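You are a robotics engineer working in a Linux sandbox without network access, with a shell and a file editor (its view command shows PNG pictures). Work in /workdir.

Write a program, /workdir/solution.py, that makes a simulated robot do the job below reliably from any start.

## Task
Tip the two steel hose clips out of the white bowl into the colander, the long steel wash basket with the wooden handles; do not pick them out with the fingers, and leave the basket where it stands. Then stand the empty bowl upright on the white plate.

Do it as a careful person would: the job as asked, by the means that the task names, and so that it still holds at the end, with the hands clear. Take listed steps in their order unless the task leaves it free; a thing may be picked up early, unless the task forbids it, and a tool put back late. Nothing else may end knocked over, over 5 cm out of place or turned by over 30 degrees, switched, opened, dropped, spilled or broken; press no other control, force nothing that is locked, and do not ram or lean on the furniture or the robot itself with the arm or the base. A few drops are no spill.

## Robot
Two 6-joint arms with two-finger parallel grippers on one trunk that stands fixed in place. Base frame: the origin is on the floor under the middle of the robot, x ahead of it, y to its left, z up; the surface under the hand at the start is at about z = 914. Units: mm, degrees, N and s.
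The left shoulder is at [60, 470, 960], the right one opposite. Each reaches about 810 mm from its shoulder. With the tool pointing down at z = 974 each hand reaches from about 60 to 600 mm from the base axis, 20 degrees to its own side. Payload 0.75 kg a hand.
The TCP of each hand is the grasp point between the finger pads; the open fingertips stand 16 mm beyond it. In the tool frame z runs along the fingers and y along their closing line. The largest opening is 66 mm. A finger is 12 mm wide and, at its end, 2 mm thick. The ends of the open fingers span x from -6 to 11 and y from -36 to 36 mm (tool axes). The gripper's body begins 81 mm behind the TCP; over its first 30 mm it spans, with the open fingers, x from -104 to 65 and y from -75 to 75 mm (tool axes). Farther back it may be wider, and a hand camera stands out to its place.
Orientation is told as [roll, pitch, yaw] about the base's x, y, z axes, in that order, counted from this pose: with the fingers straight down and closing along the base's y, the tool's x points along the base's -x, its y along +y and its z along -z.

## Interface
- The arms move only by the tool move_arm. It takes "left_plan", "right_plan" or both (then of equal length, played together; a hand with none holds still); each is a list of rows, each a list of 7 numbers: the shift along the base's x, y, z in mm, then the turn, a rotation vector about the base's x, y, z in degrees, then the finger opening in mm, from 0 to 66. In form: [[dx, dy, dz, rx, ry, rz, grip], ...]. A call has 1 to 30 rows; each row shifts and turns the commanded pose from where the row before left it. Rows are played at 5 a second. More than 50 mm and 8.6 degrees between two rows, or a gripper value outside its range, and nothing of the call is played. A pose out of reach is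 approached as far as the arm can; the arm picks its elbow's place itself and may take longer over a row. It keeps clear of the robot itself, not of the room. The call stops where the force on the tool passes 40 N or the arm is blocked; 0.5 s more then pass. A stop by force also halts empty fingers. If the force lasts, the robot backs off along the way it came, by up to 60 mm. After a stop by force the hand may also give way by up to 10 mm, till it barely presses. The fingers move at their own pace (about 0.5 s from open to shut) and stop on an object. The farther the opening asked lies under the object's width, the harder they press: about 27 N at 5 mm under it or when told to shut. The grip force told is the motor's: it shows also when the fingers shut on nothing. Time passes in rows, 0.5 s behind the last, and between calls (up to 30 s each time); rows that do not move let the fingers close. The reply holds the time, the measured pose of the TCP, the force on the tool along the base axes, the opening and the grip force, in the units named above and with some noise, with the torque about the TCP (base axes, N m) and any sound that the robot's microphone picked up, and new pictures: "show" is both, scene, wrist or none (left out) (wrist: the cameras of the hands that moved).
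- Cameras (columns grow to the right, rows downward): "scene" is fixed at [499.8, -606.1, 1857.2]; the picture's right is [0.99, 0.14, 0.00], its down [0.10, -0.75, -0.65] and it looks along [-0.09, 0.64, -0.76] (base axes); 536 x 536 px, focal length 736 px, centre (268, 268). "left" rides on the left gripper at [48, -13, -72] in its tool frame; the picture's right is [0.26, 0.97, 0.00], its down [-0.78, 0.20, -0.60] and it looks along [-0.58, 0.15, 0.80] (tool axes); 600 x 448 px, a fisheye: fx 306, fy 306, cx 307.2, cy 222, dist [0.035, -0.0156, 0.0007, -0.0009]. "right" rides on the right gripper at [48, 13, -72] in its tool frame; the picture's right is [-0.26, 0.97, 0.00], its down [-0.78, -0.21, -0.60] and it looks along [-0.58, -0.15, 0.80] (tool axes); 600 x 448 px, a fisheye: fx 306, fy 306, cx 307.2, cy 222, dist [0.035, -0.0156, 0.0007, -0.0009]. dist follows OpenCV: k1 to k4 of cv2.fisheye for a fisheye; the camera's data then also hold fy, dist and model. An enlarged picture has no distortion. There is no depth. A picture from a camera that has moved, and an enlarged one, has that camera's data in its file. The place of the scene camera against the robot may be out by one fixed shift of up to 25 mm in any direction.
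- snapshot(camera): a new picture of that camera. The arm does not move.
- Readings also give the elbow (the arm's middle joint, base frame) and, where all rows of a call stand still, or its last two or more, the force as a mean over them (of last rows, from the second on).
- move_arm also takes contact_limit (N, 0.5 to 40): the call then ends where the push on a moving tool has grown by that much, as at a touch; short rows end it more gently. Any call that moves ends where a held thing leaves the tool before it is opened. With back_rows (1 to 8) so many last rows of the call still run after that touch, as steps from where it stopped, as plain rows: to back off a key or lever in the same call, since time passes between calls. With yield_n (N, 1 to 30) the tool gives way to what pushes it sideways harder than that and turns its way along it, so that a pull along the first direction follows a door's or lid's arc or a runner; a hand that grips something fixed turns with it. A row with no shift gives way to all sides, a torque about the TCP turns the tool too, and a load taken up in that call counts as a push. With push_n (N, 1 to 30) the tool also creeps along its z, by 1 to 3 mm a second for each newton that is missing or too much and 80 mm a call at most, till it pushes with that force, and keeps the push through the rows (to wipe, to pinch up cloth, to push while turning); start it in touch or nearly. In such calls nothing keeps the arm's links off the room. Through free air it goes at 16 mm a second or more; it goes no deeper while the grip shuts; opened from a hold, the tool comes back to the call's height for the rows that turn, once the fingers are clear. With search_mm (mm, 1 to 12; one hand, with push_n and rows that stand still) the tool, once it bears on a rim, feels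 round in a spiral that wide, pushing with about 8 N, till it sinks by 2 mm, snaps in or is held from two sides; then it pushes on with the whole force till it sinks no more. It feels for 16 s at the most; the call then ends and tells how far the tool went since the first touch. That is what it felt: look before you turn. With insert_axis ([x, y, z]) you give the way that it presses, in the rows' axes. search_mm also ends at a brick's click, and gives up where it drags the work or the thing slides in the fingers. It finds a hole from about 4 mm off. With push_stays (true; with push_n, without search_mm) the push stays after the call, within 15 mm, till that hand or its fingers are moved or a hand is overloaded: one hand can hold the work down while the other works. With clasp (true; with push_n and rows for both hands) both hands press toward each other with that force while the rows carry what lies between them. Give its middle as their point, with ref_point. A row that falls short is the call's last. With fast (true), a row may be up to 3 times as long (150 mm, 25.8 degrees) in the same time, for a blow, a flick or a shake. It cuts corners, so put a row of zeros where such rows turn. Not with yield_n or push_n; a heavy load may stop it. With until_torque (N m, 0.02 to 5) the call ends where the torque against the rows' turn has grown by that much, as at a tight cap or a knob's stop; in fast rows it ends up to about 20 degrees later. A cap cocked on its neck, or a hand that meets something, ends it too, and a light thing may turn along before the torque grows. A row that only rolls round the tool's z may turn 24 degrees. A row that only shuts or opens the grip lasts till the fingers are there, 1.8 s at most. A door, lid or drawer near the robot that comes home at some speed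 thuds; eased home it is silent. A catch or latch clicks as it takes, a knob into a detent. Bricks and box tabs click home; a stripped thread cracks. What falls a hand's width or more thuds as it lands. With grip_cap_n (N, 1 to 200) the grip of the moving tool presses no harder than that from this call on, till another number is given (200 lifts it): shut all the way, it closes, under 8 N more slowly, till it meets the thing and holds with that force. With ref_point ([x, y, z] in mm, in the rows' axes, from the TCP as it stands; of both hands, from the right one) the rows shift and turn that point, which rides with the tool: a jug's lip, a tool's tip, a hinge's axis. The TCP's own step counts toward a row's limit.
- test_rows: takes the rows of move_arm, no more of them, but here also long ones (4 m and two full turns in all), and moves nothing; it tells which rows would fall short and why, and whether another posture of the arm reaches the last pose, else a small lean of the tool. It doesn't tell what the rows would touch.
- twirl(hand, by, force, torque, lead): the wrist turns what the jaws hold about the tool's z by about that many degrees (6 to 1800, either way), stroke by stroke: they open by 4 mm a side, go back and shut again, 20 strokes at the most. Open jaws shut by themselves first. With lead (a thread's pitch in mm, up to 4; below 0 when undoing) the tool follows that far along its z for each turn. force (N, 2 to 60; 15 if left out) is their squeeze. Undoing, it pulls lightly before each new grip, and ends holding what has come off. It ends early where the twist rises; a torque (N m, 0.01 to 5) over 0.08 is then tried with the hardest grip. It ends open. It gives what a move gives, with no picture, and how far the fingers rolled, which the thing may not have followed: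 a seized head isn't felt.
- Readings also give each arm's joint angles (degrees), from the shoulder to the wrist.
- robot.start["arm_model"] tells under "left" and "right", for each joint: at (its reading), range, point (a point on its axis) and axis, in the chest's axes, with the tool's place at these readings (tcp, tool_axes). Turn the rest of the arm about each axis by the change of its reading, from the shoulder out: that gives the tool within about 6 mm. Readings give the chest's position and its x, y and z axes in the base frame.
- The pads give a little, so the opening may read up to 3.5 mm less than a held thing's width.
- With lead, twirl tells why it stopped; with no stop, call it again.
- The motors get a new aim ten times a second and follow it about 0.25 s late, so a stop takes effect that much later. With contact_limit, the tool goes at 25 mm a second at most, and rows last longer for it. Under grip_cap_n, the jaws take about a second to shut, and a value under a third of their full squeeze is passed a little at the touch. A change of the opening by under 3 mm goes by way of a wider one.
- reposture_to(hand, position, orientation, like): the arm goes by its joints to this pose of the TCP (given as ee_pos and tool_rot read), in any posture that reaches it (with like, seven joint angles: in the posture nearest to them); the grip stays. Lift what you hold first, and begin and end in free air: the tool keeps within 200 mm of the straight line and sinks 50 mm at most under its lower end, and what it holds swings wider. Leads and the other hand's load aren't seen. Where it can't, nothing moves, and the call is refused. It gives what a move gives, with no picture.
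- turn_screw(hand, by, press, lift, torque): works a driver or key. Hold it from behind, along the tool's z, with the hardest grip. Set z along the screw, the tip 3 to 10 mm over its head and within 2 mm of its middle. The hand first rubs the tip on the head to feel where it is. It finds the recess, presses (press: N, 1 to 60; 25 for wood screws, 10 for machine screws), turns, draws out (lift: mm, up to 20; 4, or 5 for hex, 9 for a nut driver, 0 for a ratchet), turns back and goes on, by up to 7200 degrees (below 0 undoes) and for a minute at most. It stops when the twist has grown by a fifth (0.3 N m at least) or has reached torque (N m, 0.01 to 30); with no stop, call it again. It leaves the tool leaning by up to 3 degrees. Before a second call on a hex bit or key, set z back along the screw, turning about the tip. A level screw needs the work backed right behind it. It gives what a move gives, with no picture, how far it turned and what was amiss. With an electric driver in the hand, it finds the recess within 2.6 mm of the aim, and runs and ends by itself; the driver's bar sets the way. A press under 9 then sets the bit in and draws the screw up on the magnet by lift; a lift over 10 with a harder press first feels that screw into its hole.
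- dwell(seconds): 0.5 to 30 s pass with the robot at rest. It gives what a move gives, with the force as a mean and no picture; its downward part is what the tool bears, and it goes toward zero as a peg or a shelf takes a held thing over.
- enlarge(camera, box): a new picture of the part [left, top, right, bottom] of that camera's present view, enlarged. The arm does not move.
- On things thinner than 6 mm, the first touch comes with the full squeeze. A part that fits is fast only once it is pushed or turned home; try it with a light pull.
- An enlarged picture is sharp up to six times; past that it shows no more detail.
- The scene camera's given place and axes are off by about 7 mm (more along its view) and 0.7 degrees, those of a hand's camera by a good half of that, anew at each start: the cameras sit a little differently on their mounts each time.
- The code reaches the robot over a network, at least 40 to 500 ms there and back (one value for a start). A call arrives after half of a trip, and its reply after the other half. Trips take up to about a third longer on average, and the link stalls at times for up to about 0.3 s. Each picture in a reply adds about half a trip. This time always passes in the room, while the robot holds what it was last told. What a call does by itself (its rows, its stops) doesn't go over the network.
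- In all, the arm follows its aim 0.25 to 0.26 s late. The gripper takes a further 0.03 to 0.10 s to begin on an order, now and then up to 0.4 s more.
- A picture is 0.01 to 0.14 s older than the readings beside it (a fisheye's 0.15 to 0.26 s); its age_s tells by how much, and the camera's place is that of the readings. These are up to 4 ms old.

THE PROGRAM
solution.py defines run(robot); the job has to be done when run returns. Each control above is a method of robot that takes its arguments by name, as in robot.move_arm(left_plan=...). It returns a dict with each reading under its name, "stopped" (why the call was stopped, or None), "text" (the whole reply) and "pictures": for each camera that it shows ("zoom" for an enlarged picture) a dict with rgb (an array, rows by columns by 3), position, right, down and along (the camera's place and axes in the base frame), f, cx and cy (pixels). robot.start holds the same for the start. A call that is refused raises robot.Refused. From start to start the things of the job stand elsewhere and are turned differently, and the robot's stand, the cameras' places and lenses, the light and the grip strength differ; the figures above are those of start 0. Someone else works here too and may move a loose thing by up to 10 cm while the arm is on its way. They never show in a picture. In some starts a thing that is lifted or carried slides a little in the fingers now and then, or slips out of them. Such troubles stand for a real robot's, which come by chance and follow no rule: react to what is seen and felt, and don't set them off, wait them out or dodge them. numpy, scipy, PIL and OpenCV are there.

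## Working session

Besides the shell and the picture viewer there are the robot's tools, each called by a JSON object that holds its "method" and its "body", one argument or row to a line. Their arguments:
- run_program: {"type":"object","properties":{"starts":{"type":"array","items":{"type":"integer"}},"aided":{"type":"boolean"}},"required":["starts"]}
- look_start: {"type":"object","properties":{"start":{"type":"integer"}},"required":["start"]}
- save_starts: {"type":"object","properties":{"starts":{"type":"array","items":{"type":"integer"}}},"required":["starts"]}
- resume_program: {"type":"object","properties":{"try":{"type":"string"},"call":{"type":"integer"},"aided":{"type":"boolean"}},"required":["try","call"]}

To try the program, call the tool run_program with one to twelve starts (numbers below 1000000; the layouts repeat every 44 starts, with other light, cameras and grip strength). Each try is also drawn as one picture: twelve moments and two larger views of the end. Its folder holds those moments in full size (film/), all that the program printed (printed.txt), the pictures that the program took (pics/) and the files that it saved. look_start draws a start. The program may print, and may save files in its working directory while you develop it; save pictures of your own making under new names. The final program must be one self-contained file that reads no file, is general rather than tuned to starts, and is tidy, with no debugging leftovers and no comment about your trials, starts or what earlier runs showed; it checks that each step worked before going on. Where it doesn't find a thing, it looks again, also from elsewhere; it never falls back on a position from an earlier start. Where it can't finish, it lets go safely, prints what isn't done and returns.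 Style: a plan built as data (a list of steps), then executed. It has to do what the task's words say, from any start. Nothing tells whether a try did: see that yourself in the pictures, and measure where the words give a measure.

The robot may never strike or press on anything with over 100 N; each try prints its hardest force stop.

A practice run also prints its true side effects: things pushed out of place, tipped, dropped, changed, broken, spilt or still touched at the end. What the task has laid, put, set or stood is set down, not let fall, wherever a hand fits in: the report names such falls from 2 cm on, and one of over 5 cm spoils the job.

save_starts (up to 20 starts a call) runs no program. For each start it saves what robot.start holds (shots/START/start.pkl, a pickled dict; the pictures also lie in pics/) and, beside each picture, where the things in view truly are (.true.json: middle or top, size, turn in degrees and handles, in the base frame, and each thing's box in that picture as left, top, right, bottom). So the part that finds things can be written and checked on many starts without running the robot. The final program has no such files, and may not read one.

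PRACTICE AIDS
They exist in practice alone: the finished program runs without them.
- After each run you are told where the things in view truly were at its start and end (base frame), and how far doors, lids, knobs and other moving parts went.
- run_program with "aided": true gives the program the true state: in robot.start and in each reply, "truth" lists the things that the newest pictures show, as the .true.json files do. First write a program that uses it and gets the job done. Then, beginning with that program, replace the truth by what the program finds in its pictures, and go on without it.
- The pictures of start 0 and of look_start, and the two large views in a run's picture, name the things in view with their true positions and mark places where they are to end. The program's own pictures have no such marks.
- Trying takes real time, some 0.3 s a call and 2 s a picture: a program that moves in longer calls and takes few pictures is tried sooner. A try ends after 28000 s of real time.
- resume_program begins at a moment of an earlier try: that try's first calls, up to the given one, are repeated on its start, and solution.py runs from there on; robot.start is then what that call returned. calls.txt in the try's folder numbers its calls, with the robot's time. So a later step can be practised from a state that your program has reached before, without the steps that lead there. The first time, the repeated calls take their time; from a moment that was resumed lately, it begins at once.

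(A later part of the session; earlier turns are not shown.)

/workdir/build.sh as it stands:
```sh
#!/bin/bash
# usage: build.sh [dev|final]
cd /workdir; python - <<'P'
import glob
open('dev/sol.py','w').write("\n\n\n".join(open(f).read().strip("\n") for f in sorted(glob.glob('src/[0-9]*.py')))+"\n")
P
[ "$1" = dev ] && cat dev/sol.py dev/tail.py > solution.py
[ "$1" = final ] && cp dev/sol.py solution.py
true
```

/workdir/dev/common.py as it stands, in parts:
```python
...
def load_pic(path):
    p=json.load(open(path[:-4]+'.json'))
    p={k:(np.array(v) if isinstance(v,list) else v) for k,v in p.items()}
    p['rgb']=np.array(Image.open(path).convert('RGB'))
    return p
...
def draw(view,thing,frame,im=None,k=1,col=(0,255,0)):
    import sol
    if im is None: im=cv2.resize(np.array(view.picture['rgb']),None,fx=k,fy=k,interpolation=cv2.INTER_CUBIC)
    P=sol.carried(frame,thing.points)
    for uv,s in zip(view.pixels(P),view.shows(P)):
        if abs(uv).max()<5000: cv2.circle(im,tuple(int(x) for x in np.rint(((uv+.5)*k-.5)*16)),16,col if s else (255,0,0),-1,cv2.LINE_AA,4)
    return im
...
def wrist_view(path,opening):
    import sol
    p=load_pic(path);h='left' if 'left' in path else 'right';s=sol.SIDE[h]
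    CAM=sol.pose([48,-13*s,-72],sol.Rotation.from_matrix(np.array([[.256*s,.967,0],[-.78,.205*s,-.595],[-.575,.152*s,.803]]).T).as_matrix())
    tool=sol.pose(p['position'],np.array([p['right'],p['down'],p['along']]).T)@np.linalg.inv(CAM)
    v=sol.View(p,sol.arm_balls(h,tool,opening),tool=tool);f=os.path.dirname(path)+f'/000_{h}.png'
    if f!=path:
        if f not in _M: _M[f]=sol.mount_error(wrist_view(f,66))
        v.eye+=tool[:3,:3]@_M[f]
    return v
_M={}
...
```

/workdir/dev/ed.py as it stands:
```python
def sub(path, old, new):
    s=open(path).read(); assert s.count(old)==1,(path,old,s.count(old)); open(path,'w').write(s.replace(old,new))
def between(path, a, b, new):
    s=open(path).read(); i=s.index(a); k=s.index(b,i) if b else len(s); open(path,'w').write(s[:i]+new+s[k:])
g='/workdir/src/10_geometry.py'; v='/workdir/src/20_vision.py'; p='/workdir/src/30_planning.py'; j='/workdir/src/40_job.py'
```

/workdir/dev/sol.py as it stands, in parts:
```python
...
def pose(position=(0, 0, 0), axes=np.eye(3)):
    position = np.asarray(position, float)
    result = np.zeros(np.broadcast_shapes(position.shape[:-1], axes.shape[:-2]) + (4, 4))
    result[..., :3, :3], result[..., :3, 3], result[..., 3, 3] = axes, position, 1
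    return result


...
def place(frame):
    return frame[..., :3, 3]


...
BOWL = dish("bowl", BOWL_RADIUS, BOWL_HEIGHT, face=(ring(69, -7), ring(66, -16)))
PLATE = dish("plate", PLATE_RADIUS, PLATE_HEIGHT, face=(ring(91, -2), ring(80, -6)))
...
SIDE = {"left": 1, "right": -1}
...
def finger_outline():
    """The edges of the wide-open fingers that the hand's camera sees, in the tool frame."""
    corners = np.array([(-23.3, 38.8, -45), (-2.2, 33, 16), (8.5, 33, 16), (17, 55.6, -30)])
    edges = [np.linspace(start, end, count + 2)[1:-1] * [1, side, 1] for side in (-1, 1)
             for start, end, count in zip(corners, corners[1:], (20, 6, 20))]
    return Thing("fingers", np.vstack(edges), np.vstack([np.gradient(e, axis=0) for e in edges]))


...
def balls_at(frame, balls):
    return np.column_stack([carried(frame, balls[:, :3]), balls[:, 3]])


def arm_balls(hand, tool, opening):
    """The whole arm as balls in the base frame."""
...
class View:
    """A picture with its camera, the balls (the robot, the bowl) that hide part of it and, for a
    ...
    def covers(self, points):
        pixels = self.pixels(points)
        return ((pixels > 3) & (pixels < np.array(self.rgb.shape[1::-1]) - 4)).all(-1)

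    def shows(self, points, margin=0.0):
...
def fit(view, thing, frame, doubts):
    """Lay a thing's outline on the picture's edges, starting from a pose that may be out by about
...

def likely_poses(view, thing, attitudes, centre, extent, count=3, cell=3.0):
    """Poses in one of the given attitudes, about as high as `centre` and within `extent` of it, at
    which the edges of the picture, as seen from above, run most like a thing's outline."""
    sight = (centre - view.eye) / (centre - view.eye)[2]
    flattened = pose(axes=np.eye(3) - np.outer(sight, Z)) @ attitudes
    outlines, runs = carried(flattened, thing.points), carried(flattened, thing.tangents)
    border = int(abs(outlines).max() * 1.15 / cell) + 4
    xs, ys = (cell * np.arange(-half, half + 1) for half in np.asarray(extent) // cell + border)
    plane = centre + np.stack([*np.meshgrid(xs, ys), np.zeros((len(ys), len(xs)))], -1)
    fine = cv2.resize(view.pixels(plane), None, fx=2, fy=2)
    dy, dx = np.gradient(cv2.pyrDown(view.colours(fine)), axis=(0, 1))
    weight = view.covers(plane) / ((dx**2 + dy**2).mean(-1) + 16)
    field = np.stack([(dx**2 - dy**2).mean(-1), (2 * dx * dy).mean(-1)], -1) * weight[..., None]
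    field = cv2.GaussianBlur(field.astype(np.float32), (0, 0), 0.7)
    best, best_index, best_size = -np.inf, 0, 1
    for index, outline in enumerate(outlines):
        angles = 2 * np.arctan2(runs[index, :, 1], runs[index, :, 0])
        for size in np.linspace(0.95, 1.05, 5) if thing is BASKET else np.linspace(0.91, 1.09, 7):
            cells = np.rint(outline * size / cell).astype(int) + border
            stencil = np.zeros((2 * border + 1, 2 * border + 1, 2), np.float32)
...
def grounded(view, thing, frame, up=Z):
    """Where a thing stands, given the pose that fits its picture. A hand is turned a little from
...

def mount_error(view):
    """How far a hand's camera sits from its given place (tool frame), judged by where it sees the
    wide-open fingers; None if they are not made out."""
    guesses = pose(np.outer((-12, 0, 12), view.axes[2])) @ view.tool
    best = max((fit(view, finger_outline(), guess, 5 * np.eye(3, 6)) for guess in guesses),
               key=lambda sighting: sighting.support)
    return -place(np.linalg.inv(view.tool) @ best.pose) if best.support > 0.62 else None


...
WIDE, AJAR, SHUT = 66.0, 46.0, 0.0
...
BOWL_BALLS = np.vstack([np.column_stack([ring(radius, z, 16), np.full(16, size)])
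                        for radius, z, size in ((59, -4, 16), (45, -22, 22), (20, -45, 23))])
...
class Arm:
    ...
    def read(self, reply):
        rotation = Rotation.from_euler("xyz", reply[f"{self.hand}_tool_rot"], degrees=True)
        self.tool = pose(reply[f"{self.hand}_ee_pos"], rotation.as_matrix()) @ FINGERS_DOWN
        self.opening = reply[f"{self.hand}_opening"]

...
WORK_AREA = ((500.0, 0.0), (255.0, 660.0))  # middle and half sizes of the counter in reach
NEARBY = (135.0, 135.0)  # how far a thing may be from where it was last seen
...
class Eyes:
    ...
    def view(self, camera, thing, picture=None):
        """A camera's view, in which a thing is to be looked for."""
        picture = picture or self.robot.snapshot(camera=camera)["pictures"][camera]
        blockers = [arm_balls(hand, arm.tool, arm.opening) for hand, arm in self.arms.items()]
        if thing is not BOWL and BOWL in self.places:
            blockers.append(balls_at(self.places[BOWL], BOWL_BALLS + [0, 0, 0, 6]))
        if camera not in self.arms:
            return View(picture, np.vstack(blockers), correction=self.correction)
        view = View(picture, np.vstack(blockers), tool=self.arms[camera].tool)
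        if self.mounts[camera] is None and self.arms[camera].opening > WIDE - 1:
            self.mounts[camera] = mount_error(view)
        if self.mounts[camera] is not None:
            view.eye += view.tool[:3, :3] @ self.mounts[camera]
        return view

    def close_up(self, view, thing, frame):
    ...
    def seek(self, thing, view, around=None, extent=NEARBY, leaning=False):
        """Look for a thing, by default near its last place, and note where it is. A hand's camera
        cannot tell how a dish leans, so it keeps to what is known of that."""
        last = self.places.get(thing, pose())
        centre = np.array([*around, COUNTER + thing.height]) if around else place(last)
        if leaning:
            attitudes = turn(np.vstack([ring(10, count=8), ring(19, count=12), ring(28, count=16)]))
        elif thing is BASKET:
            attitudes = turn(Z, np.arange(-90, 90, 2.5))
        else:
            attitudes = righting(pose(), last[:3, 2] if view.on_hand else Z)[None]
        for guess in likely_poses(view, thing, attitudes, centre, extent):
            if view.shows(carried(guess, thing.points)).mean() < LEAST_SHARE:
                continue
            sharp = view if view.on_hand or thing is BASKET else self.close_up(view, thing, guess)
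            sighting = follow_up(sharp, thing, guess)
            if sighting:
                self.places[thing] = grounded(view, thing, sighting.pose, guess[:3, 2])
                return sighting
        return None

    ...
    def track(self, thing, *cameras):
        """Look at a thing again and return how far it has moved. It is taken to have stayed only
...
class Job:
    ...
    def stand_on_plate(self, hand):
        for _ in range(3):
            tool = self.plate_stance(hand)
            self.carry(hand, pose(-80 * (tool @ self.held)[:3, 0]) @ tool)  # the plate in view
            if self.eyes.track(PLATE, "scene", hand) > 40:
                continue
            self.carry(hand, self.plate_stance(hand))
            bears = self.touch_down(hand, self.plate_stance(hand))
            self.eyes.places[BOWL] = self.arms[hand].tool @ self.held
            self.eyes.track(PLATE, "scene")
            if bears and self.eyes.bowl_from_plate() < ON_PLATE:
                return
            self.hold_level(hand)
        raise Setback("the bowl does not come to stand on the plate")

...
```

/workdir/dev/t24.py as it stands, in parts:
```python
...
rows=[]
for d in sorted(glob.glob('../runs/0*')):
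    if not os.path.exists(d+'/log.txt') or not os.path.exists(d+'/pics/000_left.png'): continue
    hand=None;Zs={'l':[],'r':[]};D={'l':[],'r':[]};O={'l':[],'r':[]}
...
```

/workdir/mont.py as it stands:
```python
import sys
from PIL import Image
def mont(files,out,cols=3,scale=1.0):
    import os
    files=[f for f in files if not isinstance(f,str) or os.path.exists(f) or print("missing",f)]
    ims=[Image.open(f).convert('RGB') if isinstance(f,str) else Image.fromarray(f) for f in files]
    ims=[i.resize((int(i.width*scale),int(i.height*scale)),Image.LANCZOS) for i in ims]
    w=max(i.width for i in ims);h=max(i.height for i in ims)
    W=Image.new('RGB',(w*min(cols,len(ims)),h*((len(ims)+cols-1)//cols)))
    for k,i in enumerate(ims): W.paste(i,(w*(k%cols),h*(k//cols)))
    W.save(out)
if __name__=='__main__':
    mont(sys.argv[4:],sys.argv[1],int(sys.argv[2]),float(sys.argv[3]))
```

```bash
cd /workdir/dev && cat > t25.py <<'P'
from common import *
from sol import *
import sol,glob
ims=[]
for d,h in (('012_start11','left'),('012_start99','left'),('012_start55','left')):
    for f in sorted(glob.glob(f'../runs/{d}/pics/*_{h}.png')):
        p=load_pic(f);s=SIDE[h]
        CAM=pose([48,-13*s,-72],Rotation.from_matrix(np.array([[.256*s,.967,0],[-.78,.205*s,-.595],[-.575,.152*s,.803]]).T).as_matrix())
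        tool=pose(p['position'],np.array([p['right'],p['down'],p['along']]).T)@np.linalg.inv(CAM)
        v=View(p,arm_balls(h,tool,66),tool=tool)
        guesses = pose(np.outer((-12, 0, 12), v.axes[2])) @ v.tool
        R=[fit(v, finger_outline(), guess, 5 * np.eye(3, 6)) for guess in guesses]
        b=max(R,key=lambda r:r.support)
        if b.support>.55:
            print(f[8:],' | '.join('%s %.2f sh%.2f'%((-place(np.linalg.inv(tool)@r.pose)).round(),r.support,r.share) for r in R))
            if len(ims)<4 and '11' in d: ims.append(draw(v,finger_outline(),b.pose,k=2)[380:])
mont(ims,'/tmp/m.png',1,0.8)
P
python t25.py
```

```text
012_start11/pics/000_left.png [-4.  9.  4.] 0.78 sh0.66 | [-3.  9.  3.] 0.78 sh0.66 | [ 2.  4. -9.] 0.47 sh0.45
012_start11/pics/006_left.png [-3.  9.  3.] 0.81 sh0.66 | [-3.  9.  3.] 0.80 sh0.66 | [  7.   1. -15.] 0.78 sh0.30
012_start11/pics/060_left.png [-3.  9.  3.] 0.91 sh0.66 | [-3.  9.  4.] 0.91 sh0.66 | [  5.   2. -12.] 0.91 sh0.30
012_start11/pics/065_left.png [-4.  9.  4.] 0.85 sh0.66 | [-3.  9.  4.] 0.85 sh0.66 | [  8.  -0. -17.] 0.77 sh0.34
012_start11/pics/068_left.png [-3.  9.  3.] 0.88 sh0.66 | [-3.  9.  3.] 0.87 sh0.66 | [  4.   3. -10.] 0.84 sh0.32
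012_start11/pics/070_left.png [-6. -2. 10.] 0.50 sh0.73 | [ 12.  10. -25.] 0.80 sh0.36 | [  9.   5. -12.] 0.04 sh0.30
012_start11/pics/095_left.png [-3.  9.  3.] 0.86 sh0.66 | [-3.  9.  3.] 0.86 sh0.66 | [  5.   2. -11.] 0.88 sh0.30
012_start11/pics/099_left.png [-3.  9.  3.] 0.88 sh0.66 | [-3.  9.  3.] 0.89 sh0.66 | [  5.   2. -12.] 0.88 sh0.30
012_start11/pics/104_left.png [-3.  9.  3.] 0.87 sh0.66 | [-3.  9.  3.] 0.87 sh0.66 | [  4.   3. -10.] 0.88 sh0.32
012_start11/pics/106_left.png [-3.  9.  3.] 0.88 sh0.66 | [-3.  9.  3.] 0.88 sh0.66 | [  4.   3. -10.] 0.83 sh0.32
012_start11/pics/109_left.png [-6. -2. 10.] 0.50 sh0.72 | [ 12.   9. -26.] 0.81 sh0.37 | [ 10.   5. -12.] 0.03 sh0.30
012_start11/pics/129_left.png [-3.  9.  3.] 0.84 sh0.66 | [-3.  9.  3.] 0.84 sh0.66 | [  5.   2. -13.] 0.87 sh0.30
012_start11/pics/133_left.png [-3.  9.  3.] 0.85 sh0.66 | [-3.  9.  3.] 0.85 sh0.66 | [ 10.  -1. -10.] 0.36 sh0.37
012_start11/pics/138_left.png [-3.  9.  3.] 0.89 sh0.66 | [-3.  9.  3.] 0.89 sh0.66 | [  4.   3. -10.] 0.88 sh0.32
012_start11/pics/140_left.png [-3.  9.  3.] 0.87 sh0.66 | [-3.  9.  3.] 0.88 sh0.66 | [ 12.  -2. -11.] 0.15 sh0.51
012_start11/pics/142_left.png [-6. -2.  9.] 0.55 sh0.72 | [-6. -2.  9.] 0.56 sh0.72 | [  9.   5. -12.] 0.05 sh0.30
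012_start11/pics/161_left.png [-3.  9.  3.] 0.78 sh0.66 | [-3.  9.  3.] 0.79 sh0.67 | [ 19.  -6. -11.] 0.03 sh0.59
012_start99/pics/000_left.png [-2.  0.  5.] 0.72 sh0.30 | [ 5. -6. -2.] -0.39 sh0.34 | [ -5.  -0. -14.] -0.24 sh0.59
012_start99/pics/006_left.png [-2.  0.  6.] 0.84 sh0.32 | [-2.  0.  6.] 0.88 sh0.28 | [ -5.  -0. -12.] -0.32 sh0.59
012_start99/pics/056_left.png [-2.  0.  5.] 0.86 sh0.27 | [-2.  0.  5.] 0.85 sh0.30 | [ -4.  -0. -10.] -0.18 sh0.60
012_start99/pics/067_left.png [-2.  0.  6.] 0.88 sh0.32 | [-2.  0.  6.] 0.88 sh0.26 | [-6.  2. -4.] -0.03 sh0.72
012_start99/pics/071_left.png [-2.  0.  6.] 0.90 sh0.27 | [-2.  0.  6.] 0.89 sh0.30 | [-8.  3. -8.] 0.08 sh0.76
012_start99/pics/076_left.png [-2.  0.  5.] 0.88 sh0.29 | [-2.  0.  5.] 0.88 sh0.29 | [-3. -1. -8.] -0.16 sh0.55
012_start99/pics/078_left.png [-2.  0.  5.] 0.87 sh0.30 | [-2.  0.  5.] 0.87 sh0.32 | [ -4.  -0. -10.] -0.15 sh0.60
012_start99/pics/081_left.png [-1. -0. 13.] 0.15 sh0.48 | [ 2.  2. 11.] 0.24 sh0.32 | [ 20.  -5. -19.] 0.62 sh0.60
012_start99/pics/118_left.png [-2.  0.  6.] 0.91 sh0.32 | [-2.  0.  5.] 0.91 sh0.30 | [-3. -0. -7.] -0.10 sh0.59
012_start99/pics/122_left.png [-2.  0.  6.] 0.91 sh0.33 | [-2.  0.  5.] 0.87 sh0.30 | [-1. -2. -7.] -0.10 sh0.26
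012_start99/pics/127_left.png [-2.  0.  5.] 0.88 sh0.29 | [-2.  0.  6.] 0.90 sh0.30 | [ -4.  -0. -10.] -0.21 sh0.60
012_start99/pics/129_left.png [-2.  0.  5.] 0.89 sh0.28 | [-2.  0.  5.] 0.91 sh0.28 | [ -5.  -0. -12.] -0.21 sh0.59
012_start99/pics/131_left.png [-1. -1. 13.] 0.07 sh0.45 | [ 4. -1. -2.] 0.00 sh0.09 | [ 20.  -5. -20.] 0.68 sh0.60
012_start99/pics/152_left.png [-2.  0.  5.] 0.75 sh0.30 | [-2.  0.  6.] 0.78 sh0.32 | [-4. -0. -7.] -0.33 sh0.59
012_start55/pics/000_left.png [-8.  4.  9.] 0.80 sh0.80 | [-8.  4.  9.] 0.79 sh0.80 | [-1. -4. -8.] 0.04 sh0.52
012_start55/pics/006_left.png [-8.  4. 10.] 0.88 sh0.80 | [-8.  4. 10.] 0.88 sh0.80 | [ 4. -8. -9.] -0.11 sh0.37
012_start55/pics/057_left.png [-8.  4. 10.] 0.90 sh0.80 | [-8.  4. 10.] 0.90 sh0.82 | [  6. -10.  -9.] -0.24 sh0.37
012_start55/pics/062_left.png [-8.  4. 10.] 0.91 sh0.80 | [-8.  4. 10.] 0.91 sh0.80 | [-1. -3. -9.] 0.38 sh0.49
012_start55/pics/065_left.png [-8.  4. 10.] 0.90 sh0.79 | [-8.  4.  9.] 0.91 sh0.83 | [-0. -6. -9.] 0.22 sh0.63
012_start55/pics/067_left.png [-8. -5.  8.] 0.45 sh0.85 | [  7.   1. -30.] 0.71 sh0.64 | [ 12.   1. -10.] 0.68 sh0.34
012_start55/pics/090_left.png [-8.  4. 10.] 0.85 sh0.80 | [-8.  4.  9.] 0.86 sh0.82 | [-1. -5. -8.] 0.08 sh0.61
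```

View /tmp/m.png

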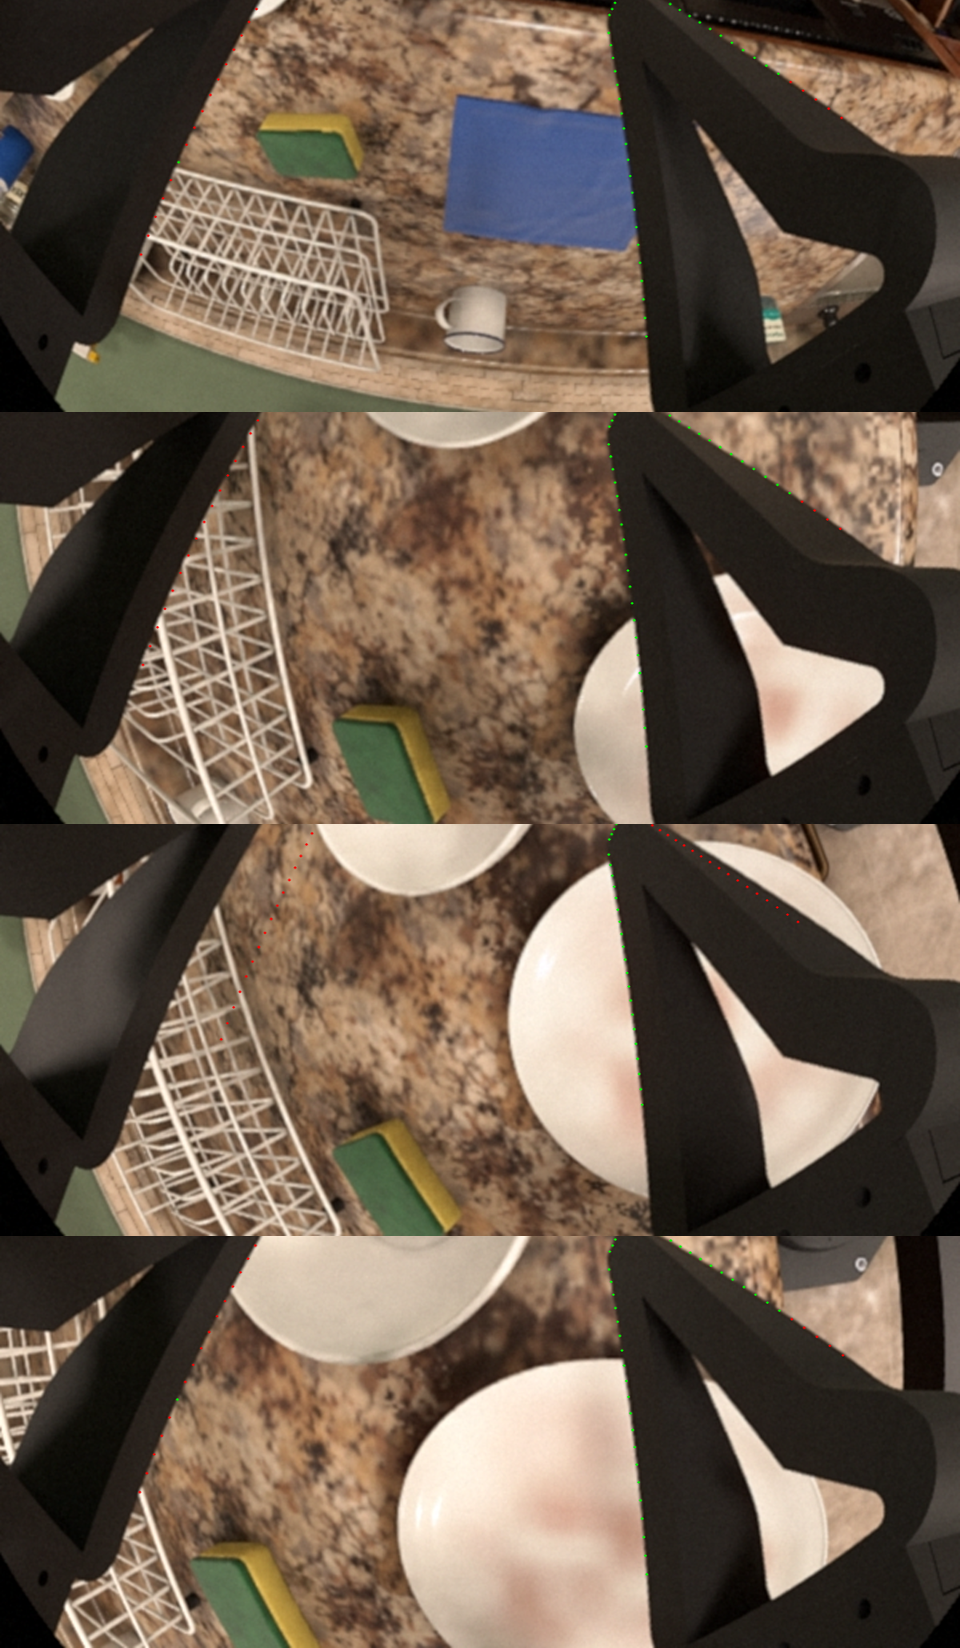

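```bash
cd /workdir && python - <<'P'
import sys; sys.path.insert(0,'dev')
from ed import *
sub(v,'''def mount_error(view):
    """How far a hand's camera sits from its given place (tool frame), judged by where it sees the
    wide-open fingers; None if they are not made out."""
    guesses = pose(np.outer((-12, 0, 12), view.axes[2])) @ view.tool
''','''def mount_error(picture, tool):
    """How far a hand's camera sits from its given place (tool frame), judged by where it sees the
    wide-open fingers; None if they are not made out."""
    view = View(picture, np.empty((0, 4)), tool)
    guesses = pose(np.outer((-12, 0, 12), view.axes[2])) @ tool
''')
sub(v,"return -place(np.linalg.inv(view.tool) @ best.pose) if best.support > 0.62","return -place(np.linalg.inv(tool) @ best.pose) if best.support > 0.62")
sub(j,'''        view = View(picture, np.vstack(blockers), tool=self.arms[camera].tool)
        if self.mounts[camera] is None and self.arms[camera].opening > WIDE - 1:
            self.mounts[camera] = mount_error(view)
        if self.mounts[camera] is not None:
            view.eye += view.tool[:3, :3] @ self.mounts[camera]
        return view
''','''        arm = self.arms[camera]
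        if self.mounts[camera] is None and arm.opening > WIDE - 1:
            self.mounts[camera] = mount_error(picture, arm.tool)
        mount = np.zeros(3) if self.mounts[camera] is None else self.mounts[camera]
        return View(picture, np.vstack(blockers), arm.tool, arm.tool[:3, :3] @ mount)
''')
sub('dev/common.py',"_M[f]=sol.mount_error(wrist_view(f,66))","w=wrist_view(f,66);_M[f]=sol.mount_error(w.picture,w.tool)")
P
./build.sh dev; cd dev; cat > t25.py <<'P'
from common import *
from sol import *
import sol,glob
for d in sorted(glob.glob('../runs/01[12]_*')):
  for h in SIDE:
    out=[]
    for f in sorted(glob.glob(f'{d}/pics/*_{h}.png'))[:4]:
        p=load_pic(f);s=SIDE[h]
        CAM=pose([48,-13*s,-72],Rotation.from_matrix(np.array([[.256*s,.967,0],[-.78,.205*s,-.595],[-.575,.152*s,.803]]).T).as_matrix())
        tool=pose(p['position'],np.array([p['right'],p['down'],p['along']]).T)@np.linalg.inv(CAM)
        v=View(p,np.empty((0,4)),tool=tool)
        guesses = pose(np.outer((-12, 0, 12), v.axes[2])) @ v.tool
        R=[fit(v, finger_outline(), guess, 5 * np.eye(3, 6)) for guess in guesses]
        b=max(R,key=lambda r:r.support)
        o=[r.support for r in R if np.linalg.norm(place(r.pose)-place(b.pose))>3]
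        out.append('%s %.2f (%.2f)'%((-place(np.linalg.inv(tool)@b.pose)).round(),b.support,max(o+[0])))
    print(d[8:],h,' | '.join(out))
P
python t25.py
```

```text
011_start11 left [-3.  9.  3.] 0.82 (0.10) | [-3.  9.  3.] 0.82 (0.35) | [-3.  9.  3.] 0.85 (0.00) | [-3.  9.  3.] 0.86 (0.36)
011_start11 right [-6. -1.  6.] 0.82 (0.36) | [-6. -1.  7.] 0.87 (0.00) | [-7. -2.  7.] 0.90 (0.00) | [-7. -2.  7.] 0.87 (0.00)
011_start15 left [ 4. -3. -3.] 0.77 (0.00) | [ 4. -3. -3.] 0.88 (0.00) | [ 4. -3. -3.] 0.84 (0.00) | [ 4. -3. -3.] 0.82 (0.00)
011_start15 right [ 0.  3. -3.] 0.86 (0.00)
011_start17 left [ 2. -0. -3.] 0.77 (0.00) | [ 2. -0. -3.] 0.89 (0.00) | [ 2. -0. -3.] 0.89 (0.00) | [ 2. -0. -3.] 0.90 (0.00)
011_start17 right [ 2. -1. -3.] 0.80 (0.00) | [ 2. -1. -3.] 0.84 (0.00) | [ 2. -1. -3.] 0.81 (0.00) | [ 2. -1. -3.] 0.90 (0.00)
011_start2 left [ 1.  3. -5.] 0.76 (0.00) | [ 1.  3. -5.] 0.87 (0.00) | [ 1.  3. -5.] 0.86 (0.00) | [ 1.  3. -5.] 0.90 (0.00)
011_start2 right [ 8. -1. -2.] 0.84 (0.00)
011_start3 left [2. 2. 1.] 0.83 (0.00) | [2. 2. 2.] 0.89 (0.00) | [2. 2. 1.] 0.87 (0.00) | [2. 2. 1.] 0.90 (0.00)
011_start3 right [ 8. -3. -7.] 0.85 (0.00)
011_start55 left [-8.  4.  9.] 0.82 (0.16) | [-8.  4. 10.] 0.90 (0.38) | [-8.  4. 10.] 0.91 (0.42) | [-8.  4.  9.] 0.92 (0.40)
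011_start55 right [ 1. -4.  2.] 0.82 (0.00) | [ 1. -4.  1.] 0.87 (0.00) | [ 1. -4.  2.] 0.91 (0.00) | [ 1. -4.  1.] 0.87 (0.00)
012_start1 left [ 3. -4. -8.] 0.71 (0.00) | [ 3. -4. -8.] 0.80 (0.00) | [ 3. -4. -8.] 0.84 (0.00) | [ 3. -4. -8.] 0.91 (0.00)
012_start1 right [-0.  1. -1.] 0.85 (0.00) | [-0.  1. -1.] 0.87 (0.00) | [-0.  1. -1.] 0.91 (0.00) | [-0.  1. -1.] 0.90 (0.00)
012_start10 left [1. 2. 0.] 0.79 (0.00) | [ 2.  2. -0.] 0.85 (0.00) | [ 1.  2. -0.] 0.85 (0.00) | [ 1.  2. -0.] 0.87 (0.00)
012_start10 right [ 1.  0. -1.] 0.81 (0.00)
012_start11 left [-3.  9.  3.] 0.82 (0.10) | [-4.  9.  3.] 0.81 (0.33) | [-4.  9.  4.] 0.89 (0.36) | [-3.  9.  3.] 0.88 (0.40)
012_start11 right [-6. -1.  6.] 0.82 (0.36) | [-7. -2.  7.] 0.87 (0.00) | [-7. -1.  7.] 0.91 (0.00) | [-6. -2.  7.] 0.92 (0.43)
012_start14 left [ 0. -4. -0.] 0.89 (0.00) | [ 0. -4. -0.] 0.85 (0.00) | [-0. -4.  0.] 0.90 (0.00) | [-0. -4.  0.] 0.92 (0.00)
012_start14 right [-2. -5. -3.] 0.85 (0.00)
012_start55 left [-8.  4.  9.] 0.82 (0.16) | [-8.  4. 10.] 0.90 (0.36) | [-8.  4. 10.] 0.89 (0.31) | [-8.  4.  9.] 0.92 (0.40)
012_start55 right [ 1. -4.  2.] 0.82 (0.00) | [ 1. -4.  1.] 0.90 (0.00) | [ 1. -4.  1.] 0.91 (0.00) | [ 1. -4.  1.] 0.88 (0.00)
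012_start99 left [-2.  0.  5.] 0.79 (0.00) | [-2.  0.  5.] 0.85 (0.00) | [-2.  0.  5.] 0.89 (0.00) | [-2.  0.  5.] 0.88 (0.00)
012_start99 right [-1. -2. -1.] 0.83 (0.00) | [-1. -2. -2.] 0.87 (0.00) | [-1. -2. -2.] 0.90 (0.00) | [-1. -2. -2.] 0.88 (0.00)
```

```bash
cd /workdir && sed -n 78,86p runs/012_start99/calls.txt | cut -c1-200; ls runs/012_start99/pics/*.png | sed -n 50,70p | xargs -n1 basename | tr '\n' ' '
```

```text
78 146.5 s move_arm
79 147.7 s move_arm
80 149.8 s move_arm
81 149.9 s snapshot
82 150.2 s enlarge
83 150.5 s enlarge
84 150.7 s enlarge
85 152.9 s move_arm
86 156.5 s move_arm
098_scene.png 099_zoom.png 100_zoom.png 101_zoom.png 104_left.png 113_scene.png 114_zoom.png 115_zoom.png 118_left.png 119_scene.png 120_zoom.png 122_left.png 123_scene.png 124_zoom.png 125_scene.png 127_left.png 129_left.png 131_left.png 134_left.png 136_left.png 138_left.png 
```

```bash
cd /workdir && python -c "
from PIL import Image
im=Image.open('runs/012_start99/pics/098_scene.png'); im.crop((60,60,360,300)).resize((1200,960),Image.BICUBIC).save('/tmp/m.png')"
```

```text
(no output)
```

View /tmp/m.png

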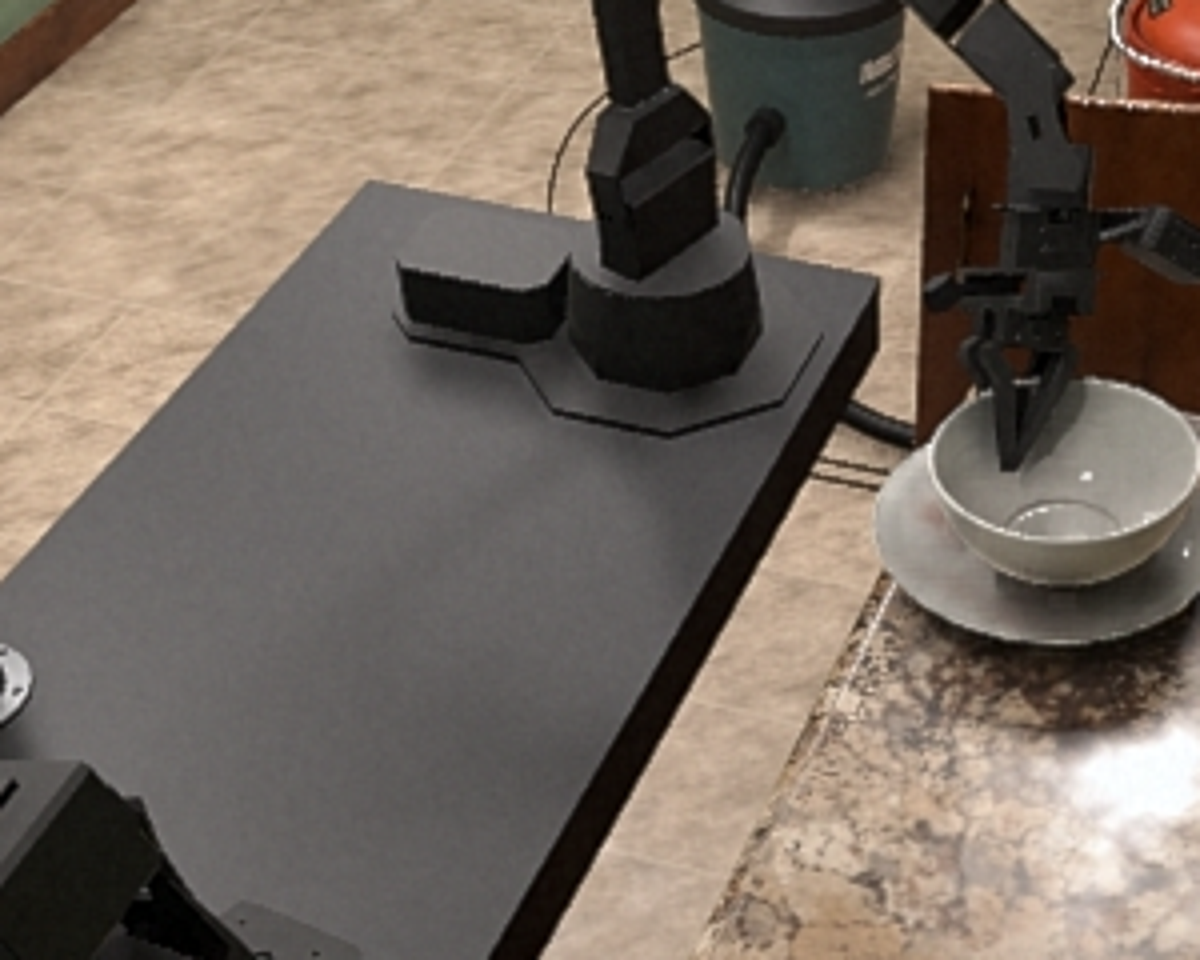

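```bash
cd /workdir/dev && cat > t26.py <<'P'
# rank of the true plate in pictures where the bowl stands on it
from common import *
from sol import *
import sol,glob,re,time
def cases():
    for d in sorted(glob.glob('../runs/0*')):
        if not os.path.exists(d+'/log.txt') or not os.path.exists(d+'/pics/000_left.png'): continue
        L=open(d+'/log.txt').read()
        if 'Done.' not in L: continue
        last=L[L.rindex('SURVEY'):]
        g=lambda n:np.array([float(x) for x in re.search(n+r' scene OK \[([^\]]*)\]',last).group(1).split()])
        S=sorted(glob.glob(d+'/pics/*_scene.png'))
        for f in S[-2:]: yield f,g('bowl'),g('plate')
    yield '../runs/012_start99/pics/098_scene.png',np.array([400,235,981.]),np.array([390,241,933.])
for f,b,p in cases():
    pic=load_pic(f)
    v=View(pic,np.empty((0,4)))
    B=next(likely_poses(v,BOWL,pose()[None],b,(70,70)))
    B=grounded(v,BOWL,B); p=p+place(B)-b
    v=View(pic,balls_at(B,BOWL_BALLS+[0,0,0,6]))
    out=[]
    for c,e in ((p,NEARBY),(np.array([500,0,933.]),WORK_AREA[1])):
        t=time.time()
        G=[np.linalg.norm(place(grounded(v,PLATE,g))-p) for g in likely_poses(v,PLATE,pose()[None],c,e,count=8)]
        out.append(([i for i,x in enumerate(G) if x<15]+[None])[0])
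    print(f[8:],out,'%.1fs'%(time.time()-t))
P
python t26.py
```

```text
011_start11/pics/093_scene.png [0, 0] 0.1s
011_start11/pics/103_scene.png [0, 0] 0.1s
011_start15/pics/052_scene.png [0, 0] 0.1s
011_start15/pics/060_scene.png [0, 0] 0.1s
011_start17/pics/079_scene.png [0, 0] 0.1s
011_start17/pics/087_scene.png [0, 0] 0.1s
011_start2/pics/051_scene.png [1, 1] 0.1s
011_start2/pics/059_scene.png [0, 0] 0.1s
011_start3/pics/051_scene.png [0, 0] 0.1s
011_start3/pics/059_scene.png [0, 0] 0.1s
011_start55/pics/082_scene.png [0, 0] 0.1s
011_start55/pics/090_scene.png [0, 0] 0.1s
012_start1/pics/083_scene.png [0, 0] 0.1s
012_start1/pics/091_scene.png [0, 0] 0.1s
012_start10/pics/052_scene.png [1, 1] 0.1s
012_start10/pics/060_scene.png [0, 0] 0.1s
012_start11/pics/156_scene.png [0, 0] 0.1s
012_start11/pics/163_scene.png [0, 0] 0.1s
012_start14/pics/051_scene.png [0, 0] 0.1s
012_start14/pics/059_scene.png [0, 0] 0.1s
012_start55/pics/083_scene.png [0, 0] 0.1s
012_start55/pics/093_scene.png [0, 0] 0.1s
012_start99/pics/145_scene.png [2, 2] 0.1s
012_start99/pics/154_scene.png [1, 1] 0.1s
012_start99/pics/098_scene.png [None, None] 0.1s
```

```bash
cd /workdir && python - <<'P'
import sys; sys.path.insert(0,'dev')
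from ed import *
sub(v,"weight = view.covers(plane) / ((dx**2","weight = view.shows(plane) / ((dx**2")
P
./build.sh dev; cd dev; python t26.py; ls *.py
```

```text
011_start11/pics/093_scene.png [0, 0] 0.2s
011_start11/pics/103_scene.png [0, 0] 0.2s
011_start15/pics/052_scene.png [0, 0] 0.2s
011_start15/pics/060_scene.png [0, 0] 0.2s
011_start17/pics/079_scene.png [0, 0] 0.2s
011_start17/pics/087_scene.png [0, 0] 0.2s
011_start2/pics/051_scene.png [0, 1] 0.2s
011_start2/pics/059_scene.png [0, 0] 0.2s
011_start3/pics/051_scene.png [0, 0] 0.2s
011_start3/pics/059_scene.png [0, 0] 0.2s
011_start55/pics/082_scene.png [0, 0] 0.2s
011_start55/pics/090_scene.png [0, 0] 0.2s
012_start1/pics/083_scene.png [0, 0] 0.3s
012_start1/pics/091_scene.png [0, 0] 0.2s
012_start10/pics/052_scene.png [0, 0] 0.2s
012_start10/pics/060_scene.png [0, 0] 0.2s
012_start11/pics/156_scene.png [0, 0] 0.2s
012_start11/pics/163_scene.png [0, 0] 0.2s
012_start14/pics/051_scene.png [0, 0] 0.2s
012_start14/pics/059_scene.png [0, 0] 0.2s
012_start55/pics/083_scene.png [0, 0] 0.2s
012_start55/pics/093_scene.png [0, 0] 0.3s
012_start99/pics/145_scene.png [0, 0] 0.2s
012_start99/pics/154_scene.png [0, 0] 0.2s
012_start99/pics/098_scene.png [2, 7] 0.2s
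common.py
ed.py
exp1.py
exp2.py
kin.py
kin_part.py
sol.py
t1.py
t10.py
t11.py
t12.py
t13.py
t14.py
t15.py
t16.py
t17.py
t18.py
t19.py
t2.py
t20.py
t21.py
t22.py
t23.py
t24.py
t25.py
t26.py
t3.py
t4.py
t5.py
t6.py
t7.py
t8.py
t9.py
tail.py
```

```bash
cd /workdir/dev && sed -i 's/for c,e in ((p,NEARBY),/for c,e in ((place(B)-[0,0,48],(30,30)),(p,NEARBY),/' t26.py && python t26.py | awk '{print $2,$3,$4}' | sort | uniq -c; cat > t27.py <<'P'
from common import *
from sol import *
import sol
pic=load_pic('../runs/012_start99/pics/098_scene.png')
v=View(pic,np.empty((0,4)))
B=grounded(v,BOWL,next(likely_poses(v,BOWL,pose()[None],np.array([400,235,981.]),(70,70))))
v=View(pic,balls_at(B,BOWL_BALLS+[0,0,0,6]))
im=None
for g in likely_poses(v,PLATE,pose()[None],place(B)-[0,0,48],NEARBY):
    print(place(g)); im=draw(v,PLATE,g,im,k=3)
Image.fromarray(im[300:900,600:1300]).save('/tmp/m.png')
P
python t27.py
```

```text
     23 [0, 0, 0]
      1 [0, 0, 1]
      1 [None, 2, 7]
[413.39 228.85 882.13]
[400. 250. 933.]
[404.27 316.14 854.18]
```

View /tmp/m.png

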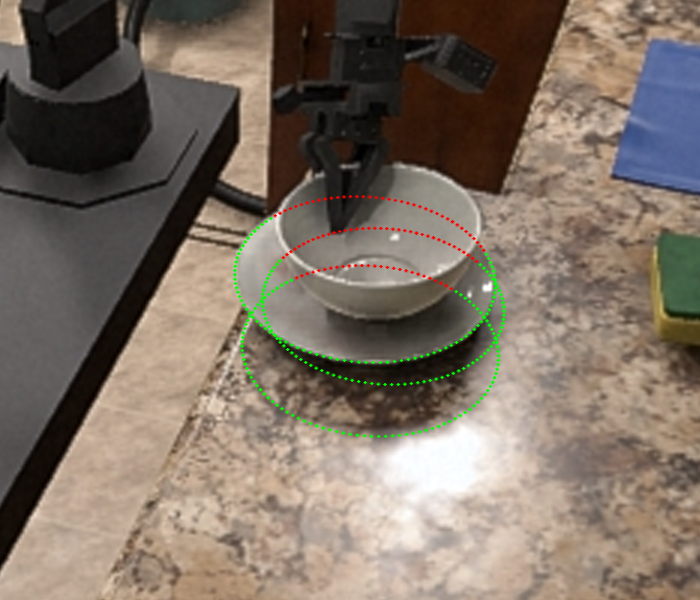

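```bash
cd /workdir && python - <<'P'
import sys; sys.path.insert(0,'dev')
from ed import *
sub(v,"def likely_poses(view, thing, attitudes, centre, extent, count=3, cell=3.0):","def likely_poses(view, thing, attitudes, centre, extent, count, cell=3.0):")
sub(j,"        for guess in likely_poses(view, thing, attitudes, centre, extent):\n","        count = 7 if thing is PLATE else 3  # the plate's shadow may be plainer than its rim\n        for guess in likely_poses(view, thing, attitudes, centre, extent, count):\n")
sub(j,'''            self.eyes.track(PLATE, "scene")
            if bears''','''            self.eyes.seek(PLATE, self.eyes.view("scene", PLATE))
            if bears''')
P
./build.sh dev; sed -n '/^STAND_ON_PLATE/,$p' runs/012_start55/log.txt | cut -c1-150;  sed -n '/^STAND_ON_PLATE/,$p' runs/012_start10/log.txt | cut -c1-150
```

```text
STAND_ON_PLATE 118.9
  mv 58 l [ 410.  228. 1013.] e [  2.  -0. -18.] q [441. -31.  68. -46.] F 18 op 9.9 B [ 455.  182. 1018.] 1
  held 59 [-4. -8.  1.] [-0. -7.] tilt 6
  clutter 59 0
  see 61 plate scene OK [399. 252. 933.] z -4 sl 0 sup 0.93 sh 0.54 True err [ 9. 11.]
  mv 62 l [ 352.  298. 1024.] e [  1.  -1. -10.] q [382. -31.  71. -39.] F 15 op 9.7 B [ 398.  252. 1030.] 2
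  held 63 [ 2. -8.  7.] [-3. -5.] tilt 10
  clutter 63 0
  mv 64 l [355. 293. 962.] e [-3. -0. -2.] q [342. -39.  60. -25.] F 4 op 9.9 B [403. 249. 971.] 4
   ! 65 stopped in row 7 (left hand): the force on the tool changed by as much as was asked; the commanded pose now lies on the row's line, as far alo
  mv 65 l [358. 292. 948.] e [ 0. -2. 38.] q [334. -41.  56. -23.] F 3 op 9.9 B [407. 250. 957.] 5
   ! 66 stopped in row 3 (left hand): the force on the tool changed by as much as was asked; the commanded pose now lies on the row's line, as far alo
  mv 66 l [358. 292. 948.] e [ 0. -2. 38.] q [334. -41.  57. -23.] F 2 op 9.9 B [407. 250. 957.] 5
  see 68 plate scene no [399. 251. 933.] z -1 sl 0 sup 0.86 sh 0.43 False err [ 9. 10.]
  see 69 plate scene no [396. 232. 933.] z -117 sl 0 sup 0.15 sh 0.54 True err [ 6. -9.]
  see 70 plate scene no [383. 235. 933.] z -132 sl 0 sup 0.63 sh 0.38 False err [-7. -6.]
RELEASE 135.4
  mv 71 l [357. 292. 948.] e [-0.  0. -0.] q [334. -41.  57. -23.] F 2 op 45.8 B [409. 249. 954.] 0
  mv 72 l [354. 317. 977.] e [-2. -0. -8.] q [346. -38.  65. -24.] F 9 op 45.8 B [409. 249. 954.] 0
  mv 73 l [ 357.  329. 1085.] e [ 2. -1. -8.] q [414. -35.  84. -35.] F 9 op 65.8 B [409. 249. 954.] 0
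  see 74 bowl wrist OK [416. 256. 977.] z -15 sl 9 sup 0.91 sh 0.96 True err [7. 7.]
  clutter 74 0
  mv 75 l [ 304.  469. 1155.] e [ 4. -2. -3.] q [468.  -1. 110.   0.] F 10 op 65.8 B [409. 249. 954.] 0
SURVEY 145.4
  see 77 bowl scene OK [416. 256. 981.] z -18 sl 0 sup 0.89 sh 1.00 True err [7. 7.]
  see 78 plate scene OK [399. 251. 933.] z -1 sl 0 sup 0.92 sh 0.85 True err [ 9. 10.]
  see 78 basket scene OK [ 494. -272. 1000.] z -5 sl 0 sup 0.44 sh 1.00 True err [ 4. 16.] yaw 4.4
PRINT Done.
END 145.4 real 256
STAND_ON_PLATE 74.6
  mv 34 l [ 329.  430. 1034.] e [-1. -0. -4.] q [364. -32.  86. -22.] F 13 op 9.9 B [ 381.  386. 1029.] 3
  held 35 [-4. -5.  2.] [ 4. -6.] tilt 4
  clutter 35 0
  see 37 plate scene OK [325. 444. 933.] z 1 sl 0 sup 0.94 sh 0.66 True err [-3.  9.]
  mv 38 l [ 280.  494. 1036.] e [ 4.  0. -3.] q [352. -27.  94.  -5.] F 11 op 9.9 B [ 330.  448. 1029.] 2
  held 39 [-4. -5.  2.] [ 4. -6.] tilt 2
  clutter 39 0
  mv 40 l [276. 493. 982.] e [-0. -0.  2.] q [313. -27.  85.   1.] F 5 op 9.9 B [326. 448. 975.] 2
   ! 41 stopped in row 9 (left hand): the force on the tool changed by as much as was asked; the commanded pose now lies on the row's line, as far alo
  mv 41 l [276. 492. 962.] e [ 0. -1. 35.] q [299. -28.  80.   3.] F 3 op 9.8 B [327. 448. 956.] 2
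  see 43 plate scene OK [323. 443. 933.] z 21 sl 0 sup 0.80 sh 0.37 True err [-5.  8.]
RELEASE 95.2
  mv 44 l [276. 492. 962.] e [ 0. -0.  0.] q [299. -28.  80.   4.] F 1 op 45.8 B [327. 447. 954.] 0
  mv 45 l [271. 514. 997.] e [-4. -2. -3.] q [328. -26.  90.   4.] F 9 op 45.8 B [327. 447. 954.] 0
  mv 46 l [ 274.  527. 1106.] e [-0. -0. -3.] q [412. -27. 110.  -4.] F 10 op 65.8 B [327. 447. 954.] 0
  see 47 bowl wrist OK [324. 445. 985.] z 1 sl 2 sup 0.92 sh 0.89 True err [-3. -2.]
  clutter 47 0
  mv 48 l [ 297.  472. 1159.] e [-3.  2.  0.] q [465.  -0. 110.   1.] F 14 op 65.8 B [327. 447. 954.] 0
SURVEY 105.4
  see 50 bowl scene OK [322. 451. 981.] z -3 sl 0 sup 0.96 sh 1.00 True err [-5.  4.]
  see 51 plate scene OK [325. 444. 933.] z 3 sl 0 sup 0.95 sh 0.70 True err [-3.  9.]
  see 51 basket scene OK [ 411.  -70. 1000.] z 4 sl 0 sup 0.43 sh 1.00 True err [-6. 11.] yaw 6.5
PRINT Done.
END 105.4 real 219
```

```bash
cd /workdir && python -c "
import json
for t in json.load(open('shots/0/pics/000_scene.true.json'))['things']:
    if 'plate' in t['name']: print(t)
print({k:v for k,v in json.load(open('shots/0/pics/000_scene.true.json')).items() if k!='things'})"
```

```text
{'name': 'plate', 'top': [414.0, 357.0, 920.0], 'size': [117.0, 117.0], 'yaw': 166.0}
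{'name': 'side plate', 'centre': [414.0, 357.0, 924.0], 'size': [200.0, 197.0, 20.0], 'yaw': 166.0, 'tilt': 0, 'foot_top_z': [914.0, 934.0], 'box': [251, 152, 362, 229]}
{'time_s': 0.0}
```

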